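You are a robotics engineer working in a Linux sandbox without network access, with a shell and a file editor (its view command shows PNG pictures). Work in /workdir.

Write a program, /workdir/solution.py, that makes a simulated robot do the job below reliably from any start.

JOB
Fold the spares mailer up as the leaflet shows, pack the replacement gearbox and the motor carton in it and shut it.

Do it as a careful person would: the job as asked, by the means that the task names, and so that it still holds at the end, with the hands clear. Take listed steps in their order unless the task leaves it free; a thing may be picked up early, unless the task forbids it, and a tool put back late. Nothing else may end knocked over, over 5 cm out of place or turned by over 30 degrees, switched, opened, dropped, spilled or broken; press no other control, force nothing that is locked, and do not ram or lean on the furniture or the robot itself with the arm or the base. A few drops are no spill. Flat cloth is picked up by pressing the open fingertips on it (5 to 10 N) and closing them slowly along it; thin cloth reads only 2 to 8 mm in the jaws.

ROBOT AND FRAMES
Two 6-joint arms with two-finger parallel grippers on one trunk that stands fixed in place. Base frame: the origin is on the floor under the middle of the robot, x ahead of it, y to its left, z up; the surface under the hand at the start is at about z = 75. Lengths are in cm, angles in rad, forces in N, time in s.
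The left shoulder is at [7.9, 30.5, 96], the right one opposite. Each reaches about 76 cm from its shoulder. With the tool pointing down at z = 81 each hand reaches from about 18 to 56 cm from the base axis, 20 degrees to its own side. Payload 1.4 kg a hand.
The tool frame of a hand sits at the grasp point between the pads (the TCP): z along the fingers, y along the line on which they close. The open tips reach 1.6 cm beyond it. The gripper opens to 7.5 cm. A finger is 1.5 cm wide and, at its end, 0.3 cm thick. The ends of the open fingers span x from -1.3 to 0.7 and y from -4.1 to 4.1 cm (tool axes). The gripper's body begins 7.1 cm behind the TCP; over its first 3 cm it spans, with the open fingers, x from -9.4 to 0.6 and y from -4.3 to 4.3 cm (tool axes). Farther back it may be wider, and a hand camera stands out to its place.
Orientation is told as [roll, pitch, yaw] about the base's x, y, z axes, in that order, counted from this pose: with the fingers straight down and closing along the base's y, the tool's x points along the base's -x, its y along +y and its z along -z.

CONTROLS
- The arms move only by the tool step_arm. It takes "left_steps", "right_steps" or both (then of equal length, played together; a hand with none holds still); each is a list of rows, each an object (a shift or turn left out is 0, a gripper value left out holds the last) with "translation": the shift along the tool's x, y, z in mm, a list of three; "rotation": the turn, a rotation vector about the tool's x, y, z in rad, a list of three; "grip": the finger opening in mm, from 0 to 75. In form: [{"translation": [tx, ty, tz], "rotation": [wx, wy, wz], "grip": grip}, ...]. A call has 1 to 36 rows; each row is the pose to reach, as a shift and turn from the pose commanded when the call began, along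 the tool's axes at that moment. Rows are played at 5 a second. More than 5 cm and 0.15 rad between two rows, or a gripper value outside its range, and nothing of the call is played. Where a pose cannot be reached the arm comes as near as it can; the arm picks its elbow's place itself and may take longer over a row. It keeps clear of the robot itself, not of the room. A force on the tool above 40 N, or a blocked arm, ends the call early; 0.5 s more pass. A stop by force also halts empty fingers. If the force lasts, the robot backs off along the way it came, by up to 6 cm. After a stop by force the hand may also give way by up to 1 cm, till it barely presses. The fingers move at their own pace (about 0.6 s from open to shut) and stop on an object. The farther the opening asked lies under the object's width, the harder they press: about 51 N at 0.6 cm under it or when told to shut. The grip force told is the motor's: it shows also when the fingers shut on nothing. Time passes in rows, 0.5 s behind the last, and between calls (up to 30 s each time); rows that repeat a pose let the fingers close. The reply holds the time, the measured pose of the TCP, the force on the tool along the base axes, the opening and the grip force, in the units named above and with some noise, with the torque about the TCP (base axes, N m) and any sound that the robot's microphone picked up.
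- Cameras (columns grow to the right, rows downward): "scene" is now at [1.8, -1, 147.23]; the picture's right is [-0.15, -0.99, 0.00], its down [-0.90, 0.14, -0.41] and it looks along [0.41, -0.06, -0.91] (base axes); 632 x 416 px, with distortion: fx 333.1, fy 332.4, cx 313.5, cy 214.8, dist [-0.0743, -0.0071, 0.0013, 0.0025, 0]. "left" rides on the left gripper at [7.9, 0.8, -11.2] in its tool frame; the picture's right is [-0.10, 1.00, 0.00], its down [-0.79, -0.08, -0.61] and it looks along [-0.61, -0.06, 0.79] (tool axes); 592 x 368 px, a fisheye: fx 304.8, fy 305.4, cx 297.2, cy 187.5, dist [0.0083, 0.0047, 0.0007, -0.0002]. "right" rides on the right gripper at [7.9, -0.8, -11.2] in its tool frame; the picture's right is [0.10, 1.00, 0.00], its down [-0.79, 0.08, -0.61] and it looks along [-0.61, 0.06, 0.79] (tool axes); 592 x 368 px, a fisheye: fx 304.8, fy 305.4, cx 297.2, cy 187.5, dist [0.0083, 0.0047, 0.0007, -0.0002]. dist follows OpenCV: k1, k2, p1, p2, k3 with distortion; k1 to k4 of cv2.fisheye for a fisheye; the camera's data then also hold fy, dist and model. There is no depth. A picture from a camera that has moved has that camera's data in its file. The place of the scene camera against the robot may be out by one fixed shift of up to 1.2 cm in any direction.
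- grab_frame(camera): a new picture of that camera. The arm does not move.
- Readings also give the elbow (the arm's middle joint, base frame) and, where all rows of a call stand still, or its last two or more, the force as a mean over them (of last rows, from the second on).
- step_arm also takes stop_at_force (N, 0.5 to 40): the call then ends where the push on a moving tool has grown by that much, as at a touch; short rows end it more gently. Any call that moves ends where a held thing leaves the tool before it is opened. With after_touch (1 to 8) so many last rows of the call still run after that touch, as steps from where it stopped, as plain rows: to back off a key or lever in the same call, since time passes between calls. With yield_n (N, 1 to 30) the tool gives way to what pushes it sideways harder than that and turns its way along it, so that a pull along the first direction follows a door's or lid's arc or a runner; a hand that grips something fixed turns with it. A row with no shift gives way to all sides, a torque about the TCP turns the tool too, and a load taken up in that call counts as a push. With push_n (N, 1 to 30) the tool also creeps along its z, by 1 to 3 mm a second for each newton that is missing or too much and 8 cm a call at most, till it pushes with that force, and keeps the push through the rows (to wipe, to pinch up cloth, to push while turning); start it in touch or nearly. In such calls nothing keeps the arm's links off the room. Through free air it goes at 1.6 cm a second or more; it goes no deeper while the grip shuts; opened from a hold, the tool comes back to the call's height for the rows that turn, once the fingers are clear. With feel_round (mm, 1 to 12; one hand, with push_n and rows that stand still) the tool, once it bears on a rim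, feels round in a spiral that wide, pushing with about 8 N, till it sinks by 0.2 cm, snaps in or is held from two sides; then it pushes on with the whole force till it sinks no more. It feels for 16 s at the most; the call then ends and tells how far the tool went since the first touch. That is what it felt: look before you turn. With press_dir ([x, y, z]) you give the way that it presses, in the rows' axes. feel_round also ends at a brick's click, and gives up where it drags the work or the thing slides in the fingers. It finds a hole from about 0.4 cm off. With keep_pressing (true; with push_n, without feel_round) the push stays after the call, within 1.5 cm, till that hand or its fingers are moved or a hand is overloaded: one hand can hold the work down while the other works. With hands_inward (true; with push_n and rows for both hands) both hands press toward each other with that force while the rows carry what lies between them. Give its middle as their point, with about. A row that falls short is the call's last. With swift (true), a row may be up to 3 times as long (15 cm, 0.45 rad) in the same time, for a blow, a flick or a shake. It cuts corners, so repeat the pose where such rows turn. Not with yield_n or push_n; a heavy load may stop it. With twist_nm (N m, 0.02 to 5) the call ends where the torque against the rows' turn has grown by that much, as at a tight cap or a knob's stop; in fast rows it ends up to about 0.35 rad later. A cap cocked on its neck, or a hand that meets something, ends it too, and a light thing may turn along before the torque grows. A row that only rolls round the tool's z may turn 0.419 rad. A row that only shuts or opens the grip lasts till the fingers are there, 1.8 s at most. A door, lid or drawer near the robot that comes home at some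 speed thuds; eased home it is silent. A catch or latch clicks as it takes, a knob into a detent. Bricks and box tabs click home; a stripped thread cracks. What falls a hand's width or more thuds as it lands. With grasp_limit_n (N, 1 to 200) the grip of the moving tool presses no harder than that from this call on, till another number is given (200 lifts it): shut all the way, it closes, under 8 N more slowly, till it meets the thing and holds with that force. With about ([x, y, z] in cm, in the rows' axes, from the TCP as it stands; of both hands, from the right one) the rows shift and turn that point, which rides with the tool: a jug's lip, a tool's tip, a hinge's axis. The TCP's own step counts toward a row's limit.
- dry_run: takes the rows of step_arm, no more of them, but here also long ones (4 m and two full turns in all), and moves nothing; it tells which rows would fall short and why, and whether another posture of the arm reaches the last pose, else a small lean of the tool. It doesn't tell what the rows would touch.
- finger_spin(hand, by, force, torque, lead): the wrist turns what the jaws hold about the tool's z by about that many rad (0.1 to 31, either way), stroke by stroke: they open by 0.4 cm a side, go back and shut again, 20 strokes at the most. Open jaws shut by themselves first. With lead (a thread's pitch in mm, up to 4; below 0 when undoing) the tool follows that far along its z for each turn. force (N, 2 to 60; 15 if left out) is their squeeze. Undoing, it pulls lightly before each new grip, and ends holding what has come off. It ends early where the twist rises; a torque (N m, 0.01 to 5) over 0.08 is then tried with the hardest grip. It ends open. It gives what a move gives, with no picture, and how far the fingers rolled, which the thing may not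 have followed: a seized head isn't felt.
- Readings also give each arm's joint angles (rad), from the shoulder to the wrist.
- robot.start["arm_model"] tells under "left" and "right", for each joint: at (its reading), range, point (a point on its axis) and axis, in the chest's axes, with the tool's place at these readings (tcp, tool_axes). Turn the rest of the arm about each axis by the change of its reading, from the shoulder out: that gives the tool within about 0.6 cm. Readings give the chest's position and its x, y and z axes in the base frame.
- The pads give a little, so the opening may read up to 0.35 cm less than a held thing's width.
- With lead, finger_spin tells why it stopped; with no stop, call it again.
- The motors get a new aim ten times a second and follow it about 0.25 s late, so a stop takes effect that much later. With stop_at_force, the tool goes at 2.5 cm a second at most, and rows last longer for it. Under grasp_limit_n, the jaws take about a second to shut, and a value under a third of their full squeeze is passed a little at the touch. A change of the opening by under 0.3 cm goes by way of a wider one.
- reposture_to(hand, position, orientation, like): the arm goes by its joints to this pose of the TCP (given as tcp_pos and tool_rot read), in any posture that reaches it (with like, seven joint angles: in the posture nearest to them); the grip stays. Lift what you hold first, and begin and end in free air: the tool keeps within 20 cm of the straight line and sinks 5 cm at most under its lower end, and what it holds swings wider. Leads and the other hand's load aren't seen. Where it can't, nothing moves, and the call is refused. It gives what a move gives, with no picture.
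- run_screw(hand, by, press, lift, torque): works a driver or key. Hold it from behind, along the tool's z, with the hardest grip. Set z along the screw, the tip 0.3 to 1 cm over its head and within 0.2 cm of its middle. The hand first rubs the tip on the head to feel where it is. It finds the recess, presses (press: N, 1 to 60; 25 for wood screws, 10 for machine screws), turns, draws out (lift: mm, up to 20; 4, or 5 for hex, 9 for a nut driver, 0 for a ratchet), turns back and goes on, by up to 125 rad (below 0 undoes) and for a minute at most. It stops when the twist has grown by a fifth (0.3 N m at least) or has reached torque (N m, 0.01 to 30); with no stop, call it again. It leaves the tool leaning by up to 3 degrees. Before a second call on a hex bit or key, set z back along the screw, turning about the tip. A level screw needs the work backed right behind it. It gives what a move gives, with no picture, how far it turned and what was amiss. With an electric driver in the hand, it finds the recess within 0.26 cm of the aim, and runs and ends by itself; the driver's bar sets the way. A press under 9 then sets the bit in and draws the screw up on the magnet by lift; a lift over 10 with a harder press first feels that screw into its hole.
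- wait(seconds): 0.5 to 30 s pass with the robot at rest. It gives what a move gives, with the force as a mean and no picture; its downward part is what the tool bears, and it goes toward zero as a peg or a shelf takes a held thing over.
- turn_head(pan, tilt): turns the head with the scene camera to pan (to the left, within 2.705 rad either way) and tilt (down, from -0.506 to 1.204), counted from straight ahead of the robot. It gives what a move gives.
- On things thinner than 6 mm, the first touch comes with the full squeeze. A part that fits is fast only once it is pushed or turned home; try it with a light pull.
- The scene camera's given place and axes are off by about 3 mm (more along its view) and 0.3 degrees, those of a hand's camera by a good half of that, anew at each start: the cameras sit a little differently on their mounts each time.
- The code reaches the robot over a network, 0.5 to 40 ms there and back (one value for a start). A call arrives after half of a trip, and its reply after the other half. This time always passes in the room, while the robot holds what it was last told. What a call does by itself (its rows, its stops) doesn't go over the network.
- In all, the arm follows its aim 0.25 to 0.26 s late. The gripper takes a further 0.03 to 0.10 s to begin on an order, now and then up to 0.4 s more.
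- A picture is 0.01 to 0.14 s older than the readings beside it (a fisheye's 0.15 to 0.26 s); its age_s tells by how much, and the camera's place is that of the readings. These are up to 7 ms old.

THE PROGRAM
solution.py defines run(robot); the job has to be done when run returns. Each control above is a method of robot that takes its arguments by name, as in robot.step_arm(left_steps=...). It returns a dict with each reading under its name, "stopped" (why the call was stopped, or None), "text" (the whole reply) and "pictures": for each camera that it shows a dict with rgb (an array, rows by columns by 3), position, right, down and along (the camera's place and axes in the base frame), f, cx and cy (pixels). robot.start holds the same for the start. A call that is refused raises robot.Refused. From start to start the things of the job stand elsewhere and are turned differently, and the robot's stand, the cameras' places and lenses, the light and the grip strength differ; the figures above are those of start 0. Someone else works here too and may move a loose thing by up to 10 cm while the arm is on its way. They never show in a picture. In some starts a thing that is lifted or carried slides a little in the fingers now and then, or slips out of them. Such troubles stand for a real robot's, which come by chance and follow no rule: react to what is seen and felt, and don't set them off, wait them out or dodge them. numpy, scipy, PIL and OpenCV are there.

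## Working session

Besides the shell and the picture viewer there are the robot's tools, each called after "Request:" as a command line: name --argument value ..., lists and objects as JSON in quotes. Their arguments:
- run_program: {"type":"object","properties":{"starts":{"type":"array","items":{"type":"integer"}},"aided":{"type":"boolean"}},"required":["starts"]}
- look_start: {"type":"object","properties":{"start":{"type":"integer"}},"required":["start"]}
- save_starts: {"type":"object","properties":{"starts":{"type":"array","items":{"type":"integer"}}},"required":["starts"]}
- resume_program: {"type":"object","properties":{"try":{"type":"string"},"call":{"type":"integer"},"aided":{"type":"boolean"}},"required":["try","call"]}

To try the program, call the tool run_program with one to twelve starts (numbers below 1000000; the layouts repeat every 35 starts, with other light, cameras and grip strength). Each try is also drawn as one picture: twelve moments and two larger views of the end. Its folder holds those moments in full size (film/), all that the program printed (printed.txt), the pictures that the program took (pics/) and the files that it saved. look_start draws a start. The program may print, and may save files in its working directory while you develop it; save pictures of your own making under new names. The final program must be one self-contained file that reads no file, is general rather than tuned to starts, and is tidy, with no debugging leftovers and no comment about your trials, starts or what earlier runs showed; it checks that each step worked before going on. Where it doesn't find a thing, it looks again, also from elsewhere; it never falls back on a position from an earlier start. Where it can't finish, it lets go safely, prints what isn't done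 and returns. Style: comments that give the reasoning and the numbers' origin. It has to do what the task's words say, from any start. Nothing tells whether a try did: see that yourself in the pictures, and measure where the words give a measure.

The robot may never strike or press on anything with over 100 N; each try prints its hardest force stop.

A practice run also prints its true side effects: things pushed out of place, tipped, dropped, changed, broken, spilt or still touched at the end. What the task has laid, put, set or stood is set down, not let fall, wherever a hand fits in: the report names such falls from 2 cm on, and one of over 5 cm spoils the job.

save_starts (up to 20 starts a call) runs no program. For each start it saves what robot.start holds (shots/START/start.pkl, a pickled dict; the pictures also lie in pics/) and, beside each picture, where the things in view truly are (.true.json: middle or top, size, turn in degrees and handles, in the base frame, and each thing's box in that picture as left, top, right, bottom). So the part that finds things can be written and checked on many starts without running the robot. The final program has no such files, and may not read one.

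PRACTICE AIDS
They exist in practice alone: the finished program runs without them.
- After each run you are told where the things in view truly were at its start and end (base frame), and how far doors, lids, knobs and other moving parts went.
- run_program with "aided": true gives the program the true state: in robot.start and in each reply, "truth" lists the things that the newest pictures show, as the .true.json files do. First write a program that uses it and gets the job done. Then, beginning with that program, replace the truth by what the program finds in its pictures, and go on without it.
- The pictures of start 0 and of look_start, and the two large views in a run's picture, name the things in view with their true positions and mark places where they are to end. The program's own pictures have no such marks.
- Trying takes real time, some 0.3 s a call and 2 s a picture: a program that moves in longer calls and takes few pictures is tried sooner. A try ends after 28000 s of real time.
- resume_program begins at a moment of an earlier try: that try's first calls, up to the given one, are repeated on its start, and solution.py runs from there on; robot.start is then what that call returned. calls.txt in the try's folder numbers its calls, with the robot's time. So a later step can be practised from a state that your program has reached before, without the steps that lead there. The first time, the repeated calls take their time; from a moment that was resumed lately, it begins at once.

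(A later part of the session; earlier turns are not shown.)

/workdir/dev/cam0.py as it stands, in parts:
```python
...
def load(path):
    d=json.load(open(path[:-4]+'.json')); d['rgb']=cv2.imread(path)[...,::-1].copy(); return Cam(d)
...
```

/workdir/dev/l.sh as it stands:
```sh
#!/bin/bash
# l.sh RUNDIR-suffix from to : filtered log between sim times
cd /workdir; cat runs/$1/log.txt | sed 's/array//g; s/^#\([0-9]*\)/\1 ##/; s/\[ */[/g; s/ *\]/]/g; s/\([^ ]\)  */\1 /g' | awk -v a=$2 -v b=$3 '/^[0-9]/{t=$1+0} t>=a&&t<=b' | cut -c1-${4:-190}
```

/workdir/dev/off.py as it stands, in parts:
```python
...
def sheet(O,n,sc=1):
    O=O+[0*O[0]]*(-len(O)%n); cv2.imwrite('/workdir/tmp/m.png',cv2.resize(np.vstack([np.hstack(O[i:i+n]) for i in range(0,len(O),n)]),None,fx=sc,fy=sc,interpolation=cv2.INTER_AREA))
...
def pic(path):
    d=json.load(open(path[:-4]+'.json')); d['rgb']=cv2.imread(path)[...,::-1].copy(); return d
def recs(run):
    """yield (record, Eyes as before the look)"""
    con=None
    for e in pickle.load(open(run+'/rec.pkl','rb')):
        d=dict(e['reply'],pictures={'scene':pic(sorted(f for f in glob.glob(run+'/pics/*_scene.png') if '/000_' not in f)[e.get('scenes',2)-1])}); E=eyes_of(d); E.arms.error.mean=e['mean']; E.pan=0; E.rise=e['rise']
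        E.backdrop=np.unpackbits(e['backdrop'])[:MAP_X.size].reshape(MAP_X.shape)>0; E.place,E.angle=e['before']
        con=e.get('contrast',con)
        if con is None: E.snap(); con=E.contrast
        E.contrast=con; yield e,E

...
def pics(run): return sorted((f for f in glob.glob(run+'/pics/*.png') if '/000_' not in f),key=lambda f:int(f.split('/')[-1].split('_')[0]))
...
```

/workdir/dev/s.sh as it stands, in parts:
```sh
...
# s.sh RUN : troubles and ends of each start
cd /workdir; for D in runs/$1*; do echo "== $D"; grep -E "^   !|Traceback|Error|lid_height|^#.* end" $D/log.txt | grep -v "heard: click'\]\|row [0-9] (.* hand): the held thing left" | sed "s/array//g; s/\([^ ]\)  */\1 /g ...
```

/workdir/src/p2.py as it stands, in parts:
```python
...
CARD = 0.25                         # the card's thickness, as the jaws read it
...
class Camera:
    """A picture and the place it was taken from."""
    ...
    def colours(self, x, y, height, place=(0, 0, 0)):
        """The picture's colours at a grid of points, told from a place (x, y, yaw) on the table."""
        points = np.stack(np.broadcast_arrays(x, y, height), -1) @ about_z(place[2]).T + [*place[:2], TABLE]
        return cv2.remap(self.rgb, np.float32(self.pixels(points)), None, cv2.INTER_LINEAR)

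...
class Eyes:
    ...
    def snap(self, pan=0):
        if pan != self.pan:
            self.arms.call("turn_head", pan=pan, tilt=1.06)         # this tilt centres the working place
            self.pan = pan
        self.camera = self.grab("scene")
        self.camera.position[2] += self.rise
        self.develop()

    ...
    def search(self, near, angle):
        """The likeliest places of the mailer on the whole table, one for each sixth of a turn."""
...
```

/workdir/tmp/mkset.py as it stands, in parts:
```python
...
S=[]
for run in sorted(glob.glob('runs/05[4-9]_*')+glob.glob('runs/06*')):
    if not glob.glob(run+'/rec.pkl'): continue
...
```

```bash
cd /workdir && cat > tmp/t_fg.py <<'E'
exec(open('/workdir/dev/off.py').read())
O=[]
for run,t in (('runs/055_start37',446),('runs/055_start50',468)):
    for e,E in recs(run):
        if abs(e['reply']['t']-t)<1:
            E.snap(); im=np.uint8(E.rgb[...,::-1].clip(0,255)).copy(); im[E.hidden]=im[E.hidden]*.8+[0,0,50]; O.append(im[::-1,::-1]); break
    P=pics(run); im=cv2.imread(P[56 if t==446 else 57]); O.append(cv2.resize(im,O[0].shape[1::-1]))
sheet(O,2)
E
python3 tmp/t_fg.py; for s in 18 23 44 46; do echo == $s; dev/l.sh 055_start$s 400 560 150 | grep -E "pack\+(33|38|39|40|41)|@ r|offset g" | grep -v None | head -14; done
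```

```text
== 18
   @ replacement gearbox [39.6, 2.9, 83.3] 90.0 8 box(0.5,3.1,8.3)
   offset gearbox pic 56 -2.0 box(0.5,3.1,8.3)
466 pack+40: L[1.8 -2.8 1.6]F[0 0 -2]w3.01 | 
467 pack+41: L[2.1 -2.4 3.]F[0 1 2]w3.01 | 
   @ replacement gearbox [45.0, 4.7, 76.3] 90.0 0 box(2.2,-2.1,1.3)
   offset gearbox pic 57 2.6 box(2.2,-2.1,1.3)
   offset gearbox pic 58 2.6 box(2.2,-2.1,1.3)
   offset gearbox pic 58 2.6 box(2.2,-2.1,1.3)
487 pack+38>carry: L[0.1 -2.7 1.7]F[-1 -1 -3]w2.52 | 
488 pack+40: L[0.1 -2.7 1.6]F[-1 -1 -3]w3.01 | 
489 pack+41: L[0.2 -2.5 2.9]F[0 1 2]w3.01 | 
   @ replacement gearbox [45.3, 2.6, 76.3] 92.0 0 box(0.1,-2.3,1.3)
   offset gearbox pic 59 0.0 box(0.1,-2.3,1.3)
513 pack+40: R[-0.2 1.6 1.4]F[0 0 -1]w3.22 | M[42.3, 2.5, 75.1] -91.0 t0
== 23
   @ replacement gearbox [39.2, -0.5, 83.1] -92.0 8 box(-0.0,3.2,8.1)
   offset gearbox pic 57 -1.7 box(-0.0,3.2,8.1)
467 pack+40: L[1.5 -2.9 1.4]F[0 0 -1]w3.00 | 
468 pack+41: L[1.8 -2.4 2.8]F[1 1 3]w3.00 | 
   @ replacement gearbox [44.9, 1.2, 76.3] -92.0 0 box(1.9,-2.1,1.3)
   offset gearbox pic 58 2.3 box(1.9,-2.1,1.3)
   offset gearbox pic 59 2.3 box(1.9,-2.1,1.3)
   offset gearbox pic 59 2.3 box(1.9,-2.1,1.3)
488 pack+38>carry: L[-0.1 -2.8 1.7]F[0 -1 -3]w2.52 | 
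489 pack+40: L[-0.1 -2.9 1.7]F[0 -1 -2]w3.02 | 
490 pack+41: L[-0. -2.5 2.9]F[0 0 2]w3.02 | 
   @ replacement gearbox [45.2, -0.9, 76.3] -89.0 0 box(-0.1,-2.1,1.3)
   offset gearbox pic 60 0.0 box(-0.1,-2.1,1.3)
514 pack+40: R[-0. 1.5 1.3]F[0 0 -1]w3.22 | M[42.6, -1.1, 75.1] -98.0 t0
== 44
   @ replacement gearbox [38.8, 0.7, 83.8] 91.0 8 box(0.7,3.4,8.8)
   offset gearbox pic 55 -1.7 box(0.7,3.4,8.8)
445 pack+40: L[1.6 -2.6 1.3]F[0 0 -1]w3.00 | 
446 pack+41: L[1.8 -2.4 3.2]F[1 0 1]w3.00 | 
   @ replacement gearbox [44.3, 2.4, 76.3] 90.0 0 box(2.3,-2.1,1.3)
   offset gearbox pic 56 2.6 box(2.3,-2.1,1.3)
   offset gearbox pic 57 2.6 box(2.3,-2.1,1.3)
   offset gearbox pic 57 2.6 box(2.3,-2.1,1.3)
466 pack+38>carry: L[-0. -2.6 1.6]F[-1 -1 -3]w2.58 | 
467 pack+40: L[-0. -2.6 1.5]F[0 -1 -2]w3.08 | 
468 pack+41: L[0.1 -2.4 3.]F[1 0 2]w3.08 | 
   @ replacement gearbox [44.5, -0.1, 76.3] 90.0 0 box(-0.2,-2.3,1.3)
   offset gearbox pic 58 -0.2 box(-0.2,-2.3,1.3)
492 pack+40: R[-0.1 1.4 1.6]F[0 0 -2]w3.19 | M[41.5, 0.1, 75.1] -91.0 t0
== 46
   @ replacement gearbox [39.2, 0.8, 83.5] 89.0 8 box(0.5,3.3,8.5)
   offset gearbox pic 48 0.5 box(0.5,3.3,8.5)
433 pack+40: L[-0.6 -2.5 1.3]F[0 0 -1]w3.01 | 
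434 pack+41: L[-0.5 -2.4 2.9]F[1 1 2]w3.01 | 
   @ replacement gearbox [44.9, 0.2, 76.3] 90.0 0 box(0.0,-2.4,1.3)
   offset gearbox pic 49 0.0 box(0.0,-2.4,1.3)
458 pack+40: R[-0.2 1.3 1.6]F[-1 0 -2]w3.22 | M[41.8, 0.2, 75.1] -93.0 t0
459 pack+41: R[0.2 1.8 3.1]F[1 0 1]w3.22 | 
   offset gearbox pic 54 0.0 box(0.1,-3.3,1.3)
   @ replacement gearbox [45.1, -0.1, 76.4] 84.0 0 box(0.2,-3.2,1.4)
   @ replacement gearbox [47.2, -1.3, 76.4] 81.0 0 box(0.1,-3.1,1.4)
   @ replacement gearbox [41.9, -2.7, 76.7] 2.0 3 box(0.1,-3.3,1.7)
   @ replacement gearbox [41.5, -1.3, 76.3] 0.0 0 box(0.2,-3.1,1.3)
```

View /workdir/tmp/m.png

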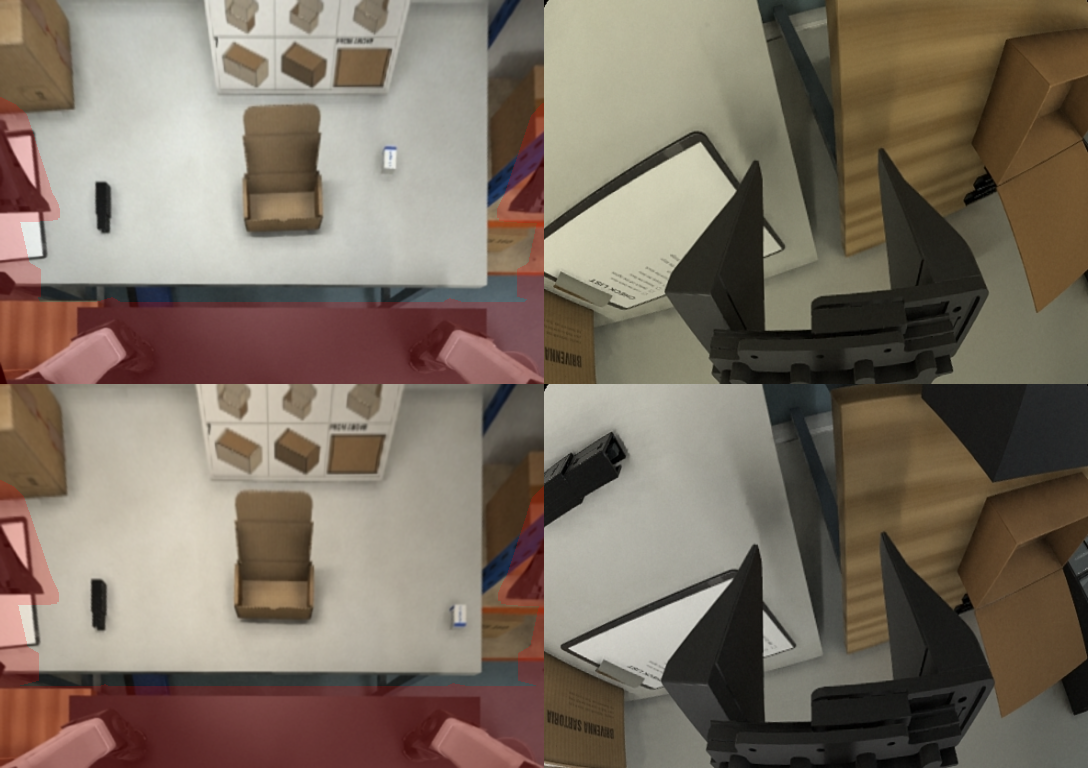

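```bash
cd /workdir && cat > tmp/t_hov.py <<'E'
exec(open('/workdir/dev/off.py').read())
O=[]; S=[]
for run in sorted(glob.glob('runs/05[4-9]_*')):
    R=pickle.load(open(run+'/rec.pkl','rb')); P=pics(run); t=0
    for l in open(run+'/log.txt'):
        m=re.match(r'#?(\d+) ',l)
        if m: t=int(m[1])
        m=re.search(r'carry: ([LR])\[(.*?)\]',l)
        if m: z=float(m[2].split()[2])
        m=re.match(r'\s+offset gearbox pic (\d+) (\S+) box\((.*)\)',l)
        if m and eval(m[3])[2]>5:
            e=[e for e in R if e['reply']['t']<=t+.5][-1]; c=Camera(pic(P[int(m[1])-1])); c.position[2]+=e['rise']
            x,y=np.mgrid[-12:12:.08,-8:8:.08]; im=np.uint8(255*(c.colours(x,y,CARD+2.1+z-.9,e['place'])/255)**.6).transpose(1,0,2)[::-1,:,::-1].copy()
            cv2.putText(im,f"{run[5:]} {m[2]} ({eval(m[3])[0]})",(3,195),0,.45,(0,0,255),1); O.append(im); S.append((run,P[int(m[1])-1],e,z,eval(m[3])))
pickle.dump(S,open('tmp/hov.pkl','wb'))
sheet(O[3:],4)
E
python3 tmp/t_hov.py
```

```text
(no output)
```

View /workdir/tmp/m.png

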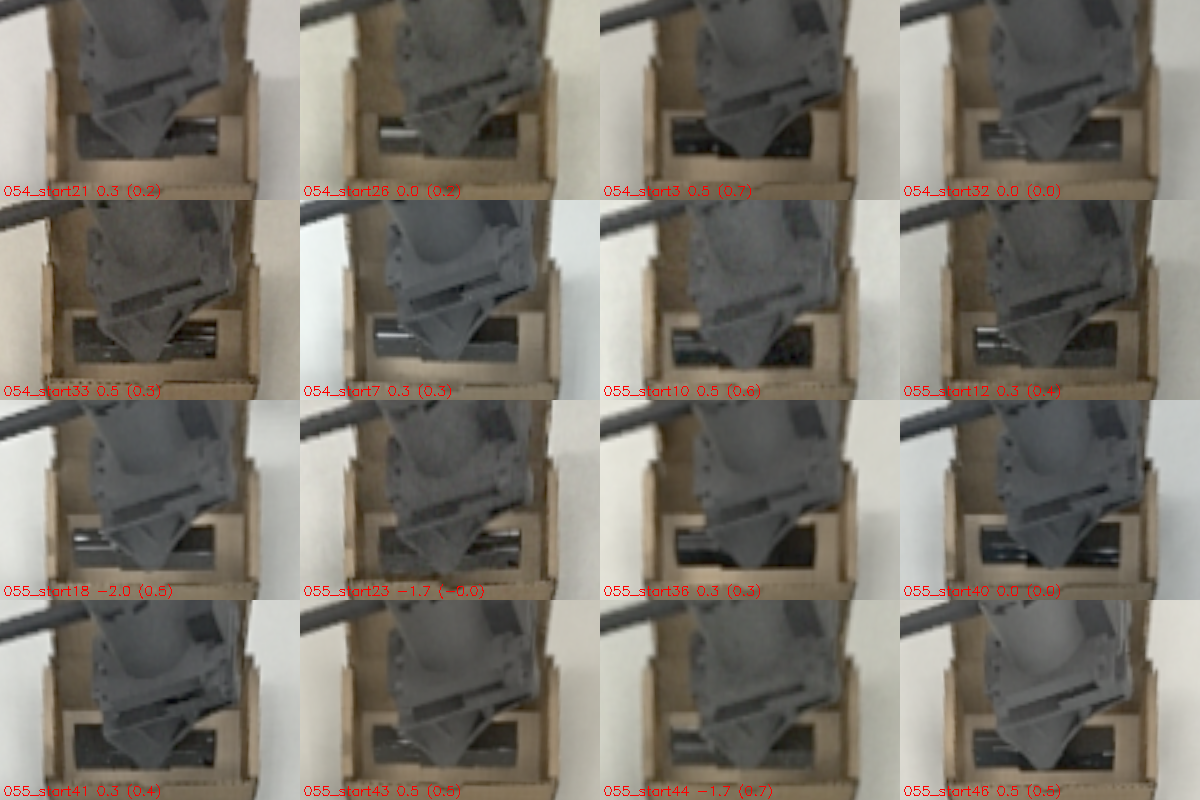

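```bash
cd /workdir && wc -l src/*.py && cat src/p1.py
```

```text
  304 src/p1.py
  489 src/p2.py
  807 src/p3.py
 1600 total
"""Fold a roll-end mailer, pack the gearbox and the motor carton in it and shut it.

The blank is slid square to the robot, and its long walls are raised by one hand from each side.
The box is then turned to face the robot. While one hand holds its front wall, the other folds the
ears in, rolls the side wall over them and folds the lid's wing; then the hands change over. The
parts are set down inside, the box is turned sideways again, and the lid is tucked in.

Two things shape every step. The card springs back to about 0.6 of the angle it was bent to, less
8 degrees, so each crease is bent far past square and held there for a while. And the arms are soft
and misread their own pose, so they are calibrated on the blank, and push by leading their joints.

Lengths are in cm and in the base frame, forces in N; creases and leans are in degrees.
"""
import re
from functools import partial

import cv2
import numpy as np
from scipy.spatial.transform import Rotation

TABLE = 75.0                        # height of the table top, from the task
UP = np.array([0.0, 0.0, 1.0])
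HANDS = ("left", "right")
SIGN = {"left": 1, "right": -1}     # the side of the base's y axis that an arm is on
OTHER = {"left": "right", "right": "left"}


class Failed(Exception):
    """A step went wrong; the text says what was seen or felt."""


def unit(v):
    v = np.asarray(v, float)
    return v / np.linalg.norm(v, axis=-1, keepdims=True)


def turn(vector):
    """The matrix of a rotation vector."""
    return cv2.Rodrigues(np.asarray(vector, float))[0]


def turn_of(matrix):
    """The rotation vector of a matrix."""
    return Rotation.from_matrix(matrix).as_rotvec()


def about_z(angle):
    return turn([0, 0, angle])


def wrap(angle, period=2 * np.pi):
    return (angle + period / 2) % period - period / 2


def cosd(degrees):
    return np.cos(np.radians(degrees))


def sind(degrees):
    return np.sin(np.radians(degrees))


# ------------------------------------------------------------------------------------ arms

# Link lengths and joint ranges are those of robot.start["arm_model"].
SHOULDER = np.array([6.0, 30.0, 96.0])
SHOULDER_OFFSET, UPPER_ARM, FOREARM, ELBOW_OFFSET, WRIST_LINK = 2.0, 26.4, 24.5, 6.0, 7.4
WRIST_IN_TOOL = np.array([-4.4, 0.0, -16.63])
JOINT_LOW = np.array([-2.58, -1.536, 0.035, -1.536, 0.035, -2.059])
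JOINT_HIGH = np.array([3.019, 2.059, 3.054, 1.536, 3.106, 2.059])
STIFFNESS = np.array([80, 80, 80, 10, 10, 10]) * 100.0   # N cm/rad: joint torque over joint lag
TOOL_DOWN = np.diag([-1.0, 1.0, -1.0])
PLATE = (18.3, 88.2)                # the hand's bulk must be ahead of this x or above this z (by dry_run)
WRIST_MOTOR = 7.0                   # how far it stands out from the wrist, as the head camera shows
TIP = np.array([0.0, 0.0, 1.3])     # where the shut fingertips touch, in the tool frame


def forward(hand, q):
    """The fingertips' place and the tool's axes, and each joint's place and axis."""
    s = SIGN[hand]
    shoulder = SHOULDER * [1, s, 1]
    plane = about_z(-s * q[0])
    pivot = shoulder + plane[:, 0] * SHOULDER_OFFSET
    elbow = pivot + plane @ turn([0, q[1], 0]) @ [0, 0, UPPER_ARM]
    fore = plane @ turn([0, q[1] + q[2] - np.pi / 2, 0])
    knuckle = elbow + fore @ [FOREARM, 0, ELBOW_OFFSET]
    link = fore @ turn([0, q[3] - np.pi / 2, 0])
    wrist = knuckle - link[:, 2] * WRIST_LINK
    flange = link @ turn([s * (q[4] - np.pi / 2), 0, 0])
    axes = flange @ about_z(s * q[5]) @ TOOL_DOWN
    places = np.array([shoulder, pivot, elbow, knuckle, wrist, wrist])
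    spins = np.array([-s * UP, plane[:, 1], plane[:, 1], plane[:, 1], s * link[:, 0], s * flange[:, 2]])
    return wrist + axes @ (TIP - WRIST_IN_TOOL), axes, places, spins


def inverse(hand, tip, axes):
    """The joint angles for a pose, and the room (rad) left to the nearest limit."""
    s = SIGN[hand]
    wrist = tip + axes @ (WRIST_IN_TOOL - TIP) - SHOULDER * [1, s, 1]
    bearing = np.arctan2(wrist[1], wrist[0])
    local = about_z(-bearing) @ axes @ TOOL_DOWN
    pitch = np.arctan2(local[0, 2], local[2, 2])
    roll = -np.arcsin(np.clip(local[1, 2], -1, 1))
    spin = np.arctan2(local[1, 0], local[1, 1])
    out = np.hypot(wrist[0], wrist[1]) - SHOULDER_OFFSET + WRIST_LINK * np.sin(pitch)
    up = wrist[2] + WRIST_LINK * np.cos(pitch)
    fore, span = np.hypot(FOREARM, ELBOW_OFFSET), np.hypot(out, up)
    bend = np.arccos(np.clip((span ** 2 - UPPER_ARM ** 2 - fore ** 2) / (2 * UPPER_ARM * fore), -1, 1))
    lift = np.arctan2(out, up) - np.arctan2(fore * np.sin(bend), UPPER_ARM + fore * np.cos(bend))
    elbow = bend + np.arctan2(ELBOW_OFFSET, FOREARM)
    q = np.array([-s * bearing, lift, elbow, pitch + np.pi - lift - elbow, np.pi / 2 + s * roll, s * spin])
    return q, min((q - JOINT_LOW).min(), (JOINT_HIGH - q).min(), (UPPER_ARM + fore - span) / 10)


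class Pose:
    """The point between the fingertips, the tool's axes, the opening and the force (N) to exert."""

    def __init__(self, tip, axes, grip=0.0, force=(0, 0, 0)):
        self.tip, self.axes, self.grip, self.force = np.asarray(tip, float), axes, grip, np.asarray(force, float)

    def shifted(self, by):
        return Pose(self.tip + by, self.axes, self.grip, self.force)

    def raised(self, by):
        return self.shifted(by * UP)

    def backed(self, by):
        """Drawn back along the fingers."""
        return self.shifted(-by * self.axes[:, 2])

    def gripping(self, grip):
        return Pose(self.tip, self.axes, grip, self.force)

    def pushing(self, force):
        return Pose(self.tip, self.axes, self.grip, force * np.ones(3))

    def carried(self, start, end):
        """Riding with the mailer from one place (x, y, yaw) to another."""
        swing = about_z(end[2] - start[2])
        return Pose(swing @ (self.tip - [*start[:2], 0]) + [*end[:2], 0], swing @ self.axes, self.grip)

    def bulk(self):
        """The middles of the hand's bulky parts: camera, wrist, the body's corners and the fingers' roots."""
        pairs = [(-7.8, 3, -8.5), (-1, 3, -8.5), (-6, self.grip / 2 + 1, -5.5), (-1, self.grip / 2 + 0.7, -4.5)]
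        points = [(8.5, 0, -12), WRIST_IN_TOOL] + [(x, s * y, z) for x, y, z in pairs for s in (1, -1)]
        return self.tip + (points - TIP) @ self.axes.T

    def toward(self, other, share):
        swing = turn(share * turn_of(other.axes @ self.axes.T))
        return Pose(self.tip + share * (other.tip - self.tip), swing @ self.axes, other.grip,
                    self.force + share * (other.force - self.force))


class Arms:
    """Moves the hands to true poses; `error(hand, q)` tells how the truth differs from the readings."""

    def __init__(self, robot, error):
        self.robot, self.error, self.reply = robot, error, robot.start
        self.clicks = 0                 # how many have been heard
        self.rack = (np.inf, -np.inf)   # the near corner of the rack to the right of the table, once it is seen
        self.sent = {hand: self.reading(hand) for hand in HANDS}
        self.aim = {hand: self.pose(hand) for hand in HANDS}

    def call(self, control, **arguments):
        self.reply = getattr(self.robot, control)(**arguments)
        self.clicks += "click" in self.reply["text"]

    def joints(self, hand):
        return np.delete(np.array(self.reply[hand + "_joint angles"], float), 2)  # the third is a dummy

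    def width(self, hand):
        return self.reply[hand + "_width"]

    def reading(self, hand):
        axes = Rotation.from_euler("xyz", self.reply[hand + "_tool_rot"]).as_matrix() @ TOOL_DOWN
        return Pose(self.reply[hand + "_tcp_pos"] + axes @ TIP, axes, self.width(hand))

    def pose(self, hand):
        """Where the hand truly is."""
        read, off = self.reading(hand), self.error(hand, self.joints(hand))
        return Pose(read.tip + off[:3], turn(off[3:]) @ read.axes, read.grip)

    def order(self, hand, pose):
        """The pose to command so that the hand truly comes to `pose`."""
        asked = pose
        for _ in range(2):
            off = self.error(hand, inverse(hand, asked.tip, asked.axes)[0])
            asked = Pose(pose.tip - off[:3], turn(-off[3:]) @ pose.axes, pose.grip)
        if pose.force.any():
            # The joints are springs: lead each by the torque that the force asks of it.
            q = inverse(hand, asked.tip, asked.axes)[0]
            tip, _, places, spins = forward(hand, q)
            lead = np.cross(spins, tip - places) @ pose.force / STIFFNESS
            asked = Pose(*forward(hand, q + lead)[:2], pose.grip)
        for _ in range(20):             # tip the hand forward until its camera is off the robot's plate
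            if np.any(asked.bulk()[0, ::2] > PLATE):
                break
            asked.axes = turn([0, 0.02, 0]) @ asked.axes
        return asked

    def exerted(self, hand):
        """The force at the fingertips, from how far the joints lag; friction blurs each lag alike."""
        q, sent = self.joints(hand), self.sent[hand]
        tip, _, places, spins = forward(hand, q)
        lag = inverse(hand, sent.tip, sent.axes)[0] - q
        return np.linalg.lstsq(np.cross(spins, tip - places) / STIFFNESS[:, None], lag, rcond=None)[0]

    def room(self, hand, pose):
        """How far a pose is from the joints' ends (rad), and from the robot's own plate and the rack (dm)."""
        asked = self.order(hand, pose)
        q, joints = inverse(hand, asked.tip, asked.axes)
        x, _, z = asked.bulk().T
        plate = min(np.maximum(x - PLATE[0], z - PLATE[1]).min(), asked.tip[0] - PLATE[0] + 1.5)
        _, _, places, spins = forward(hand, q)
        x, y, _ = np.vstack([pose.bulk(), places[4] + WRIST_MOTOR * SIGN[hand] * spins[4]]).T
        rack = np.maximum(self.rack[0] - x, y - self.rack[1]).min() - 4         # the radius of those parts
        return min(joints, plate / 10, rack / 10)

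    def sweep(self, hand, pose):
        """A way through free air on which each joint turns steadily, so that none meets its end."""
        ends = self.aim[hand], pose
        first, last = (inverse(hand, asked.tip, asked.axes)[0] for asked in (self.order(hand, end) for end in ends))
        path = []
        for share in (0.2, 0.4, 0.6, 0.8):
            q = first + share * (last - first)
            (tip, axes, _, _), off = forward(hand, q), self.error(hand, q)
            height = ends[0].toward(pose, share).tip[2]
            path.append(Pose([*(tip + off[:3])[:2], height], turn(off[3:]) @ axes, pose.grip))
        return path + [pose]

    def move(self, paths, speed=20.0, settle=0, tries=3):
        """Take each hand named in `paths` through its poses at `speed` cm/s, in step with the other."""
        paths = {hand: [path] if isinstance(path, Pose) else list(path) for hand, path in paths.items()}
        rows = {hand: [self.aim[hand]] for hand in paths}
        for leg in range(max(map(len, paths.values()))):
            ends = {hand: (rows[hand][-1], path[min(leg, len(path) - 1)]) for hand, path in paths.items()}
            # Five rows are played a second, and a row may turn by 0.15 rad at most.
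            asked = [(self.order(hand, a), self.order(hand, b)) for hand, (a, b) in ends.items()]
            count = int(np.ceil(max(max(np.linalg.norm(b.tip - a.tip) / (speed / 5),
                                        np.linalg.norm(turn_of(b.axes @ a.axes.T)) / 0.12, 1)
                                    for a, b in asked)))
            for a, b in ends.values():
                if b.tip[2] < TABLE + 0.8:      # land at 2.5 cm/s, or the touch is a blow
                    count = max(count, int(np.ceil((a.tip[2] - b.tip[2]) / 0.51)))
            for hand, (a, b) in ends.items():
                rows[hand] += [a.toward(b, (k + 1) / count) for k in range(count)]
        rows = {hand: poses[1:] + poses[-1:] * settle for hand, poses in rows.items()}
        for first in range(0, len(next(iter(rows.values()))), 36):
            self._play({hand: poses[first:first + 36] for hand, poses in rows.items()}, tries)

    def wait(self, seconds):
        self.call("wait", seconds=seconds)

    def steps(self, hand, orders):
        """The rows of step_arm for poses to command."""
        origin = self.sent[hand]
        return [{"translation": (10 * (origin.axes.T @ (p.tip - p.axes @ TIP - origin.tip) + TIP)).tolist(),
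                 "rotation": turn_of(origin.axes.T @ p.axes).tolist(),
                 "grip": float(np.clip(10 * p.grip, 0, 75))} for p in orders]

    def reaches(self, hand, poses):
        steps = self.steps(hand, [self.order(hand, pose) for pose in poses])
        return "fall short" not in self.robot.dry_run(**{hand + "_steps": steps})["text"]

    def _play(self, rows, tries):
        orders = {hand: [self.sent[hand]] for hand in rows}
        for hand, poses in rows.items():
            for pose in poses:
                last, asked = orders[hand][-1], self.order(hand, pose)
                for _ in range(3):      # at a joint's end, give up some of the lean rather than the place
                    q = inverse(hand, asked.tip, asked.axes)[0]
                    asked.axes = forward(hand, np.clip(q, JOINT_LOW + 0.02, JOINT_HIGH - 0.02))[1]
                angle = np.linalg.norm(turn_of(asked.axes @ last.axes.T))
                asked.axes = last.toward(asked, 0.148 / max(angle, 0.148)).axes
                orders[hand].append(asked)
        self.call("step_arm", **{hand + "_steps": self.steps(hand, orders[hand][1:]) for hand in rows})
        for hand in rows:
            self.sent[hand], self.aim[hand] = orders[hand][-1], rows[hand][-1]
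        stopped, text = self.reply["stopped"], self.reply["text"]
        if not stopped and "out of reach" not in text:
            return
        # A stop slackens both arms. Most come from the joints' friction on top of a push, or from jaws
        # that close further as card gives way, so the rest of the way is tried again, slowly.
        done = re.search(r"row (\d+)", text)
        rest = {hand: rows[hand][int(done[1]) - bool(stopped):] if done else [] for hand in rows}
        rest = {hand: rest.get(hand, []) + [self.aim[hand]] for hand in HANDS}
        short = max(map(float, re.findall(r"short by ([\d.]+) cm", text)), default=0)
        self.anchor()
        if "click" in text:             # a tab has gone home, and the push has done its work
            rest.update({hand: [self.aim[hand]] for hand in rows})
        if tries > 1 and "leant on" not in text:
            self.move(rest, 6, 1, tries - 1)
        elif stopped or short > 1.5 or any(np.linalg.norm(self.aim[h].tip - rest[h][-1].tip) > 2 for h in rows):
            raise Failed(stopped or "a pose is out of reach")

    def anchor(self):
        """Make the commanded poses known again, by commanding those that are read."""
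        for hand in HANDS:
            self.sent[hand], self.aim[hand] = self.reading(hand), self.pose(hand).gripping(self.aim[hand].grip)
            try:
                self.call("reposture_to", hand=hand, position=self.reply[hand + "_tcp_pos"],
                          orientation=self.reply[hand + "_tool_rot"])
            except self.robot.Refused:
                pass                    # the reading is within a few millimetres of the command anyway
```

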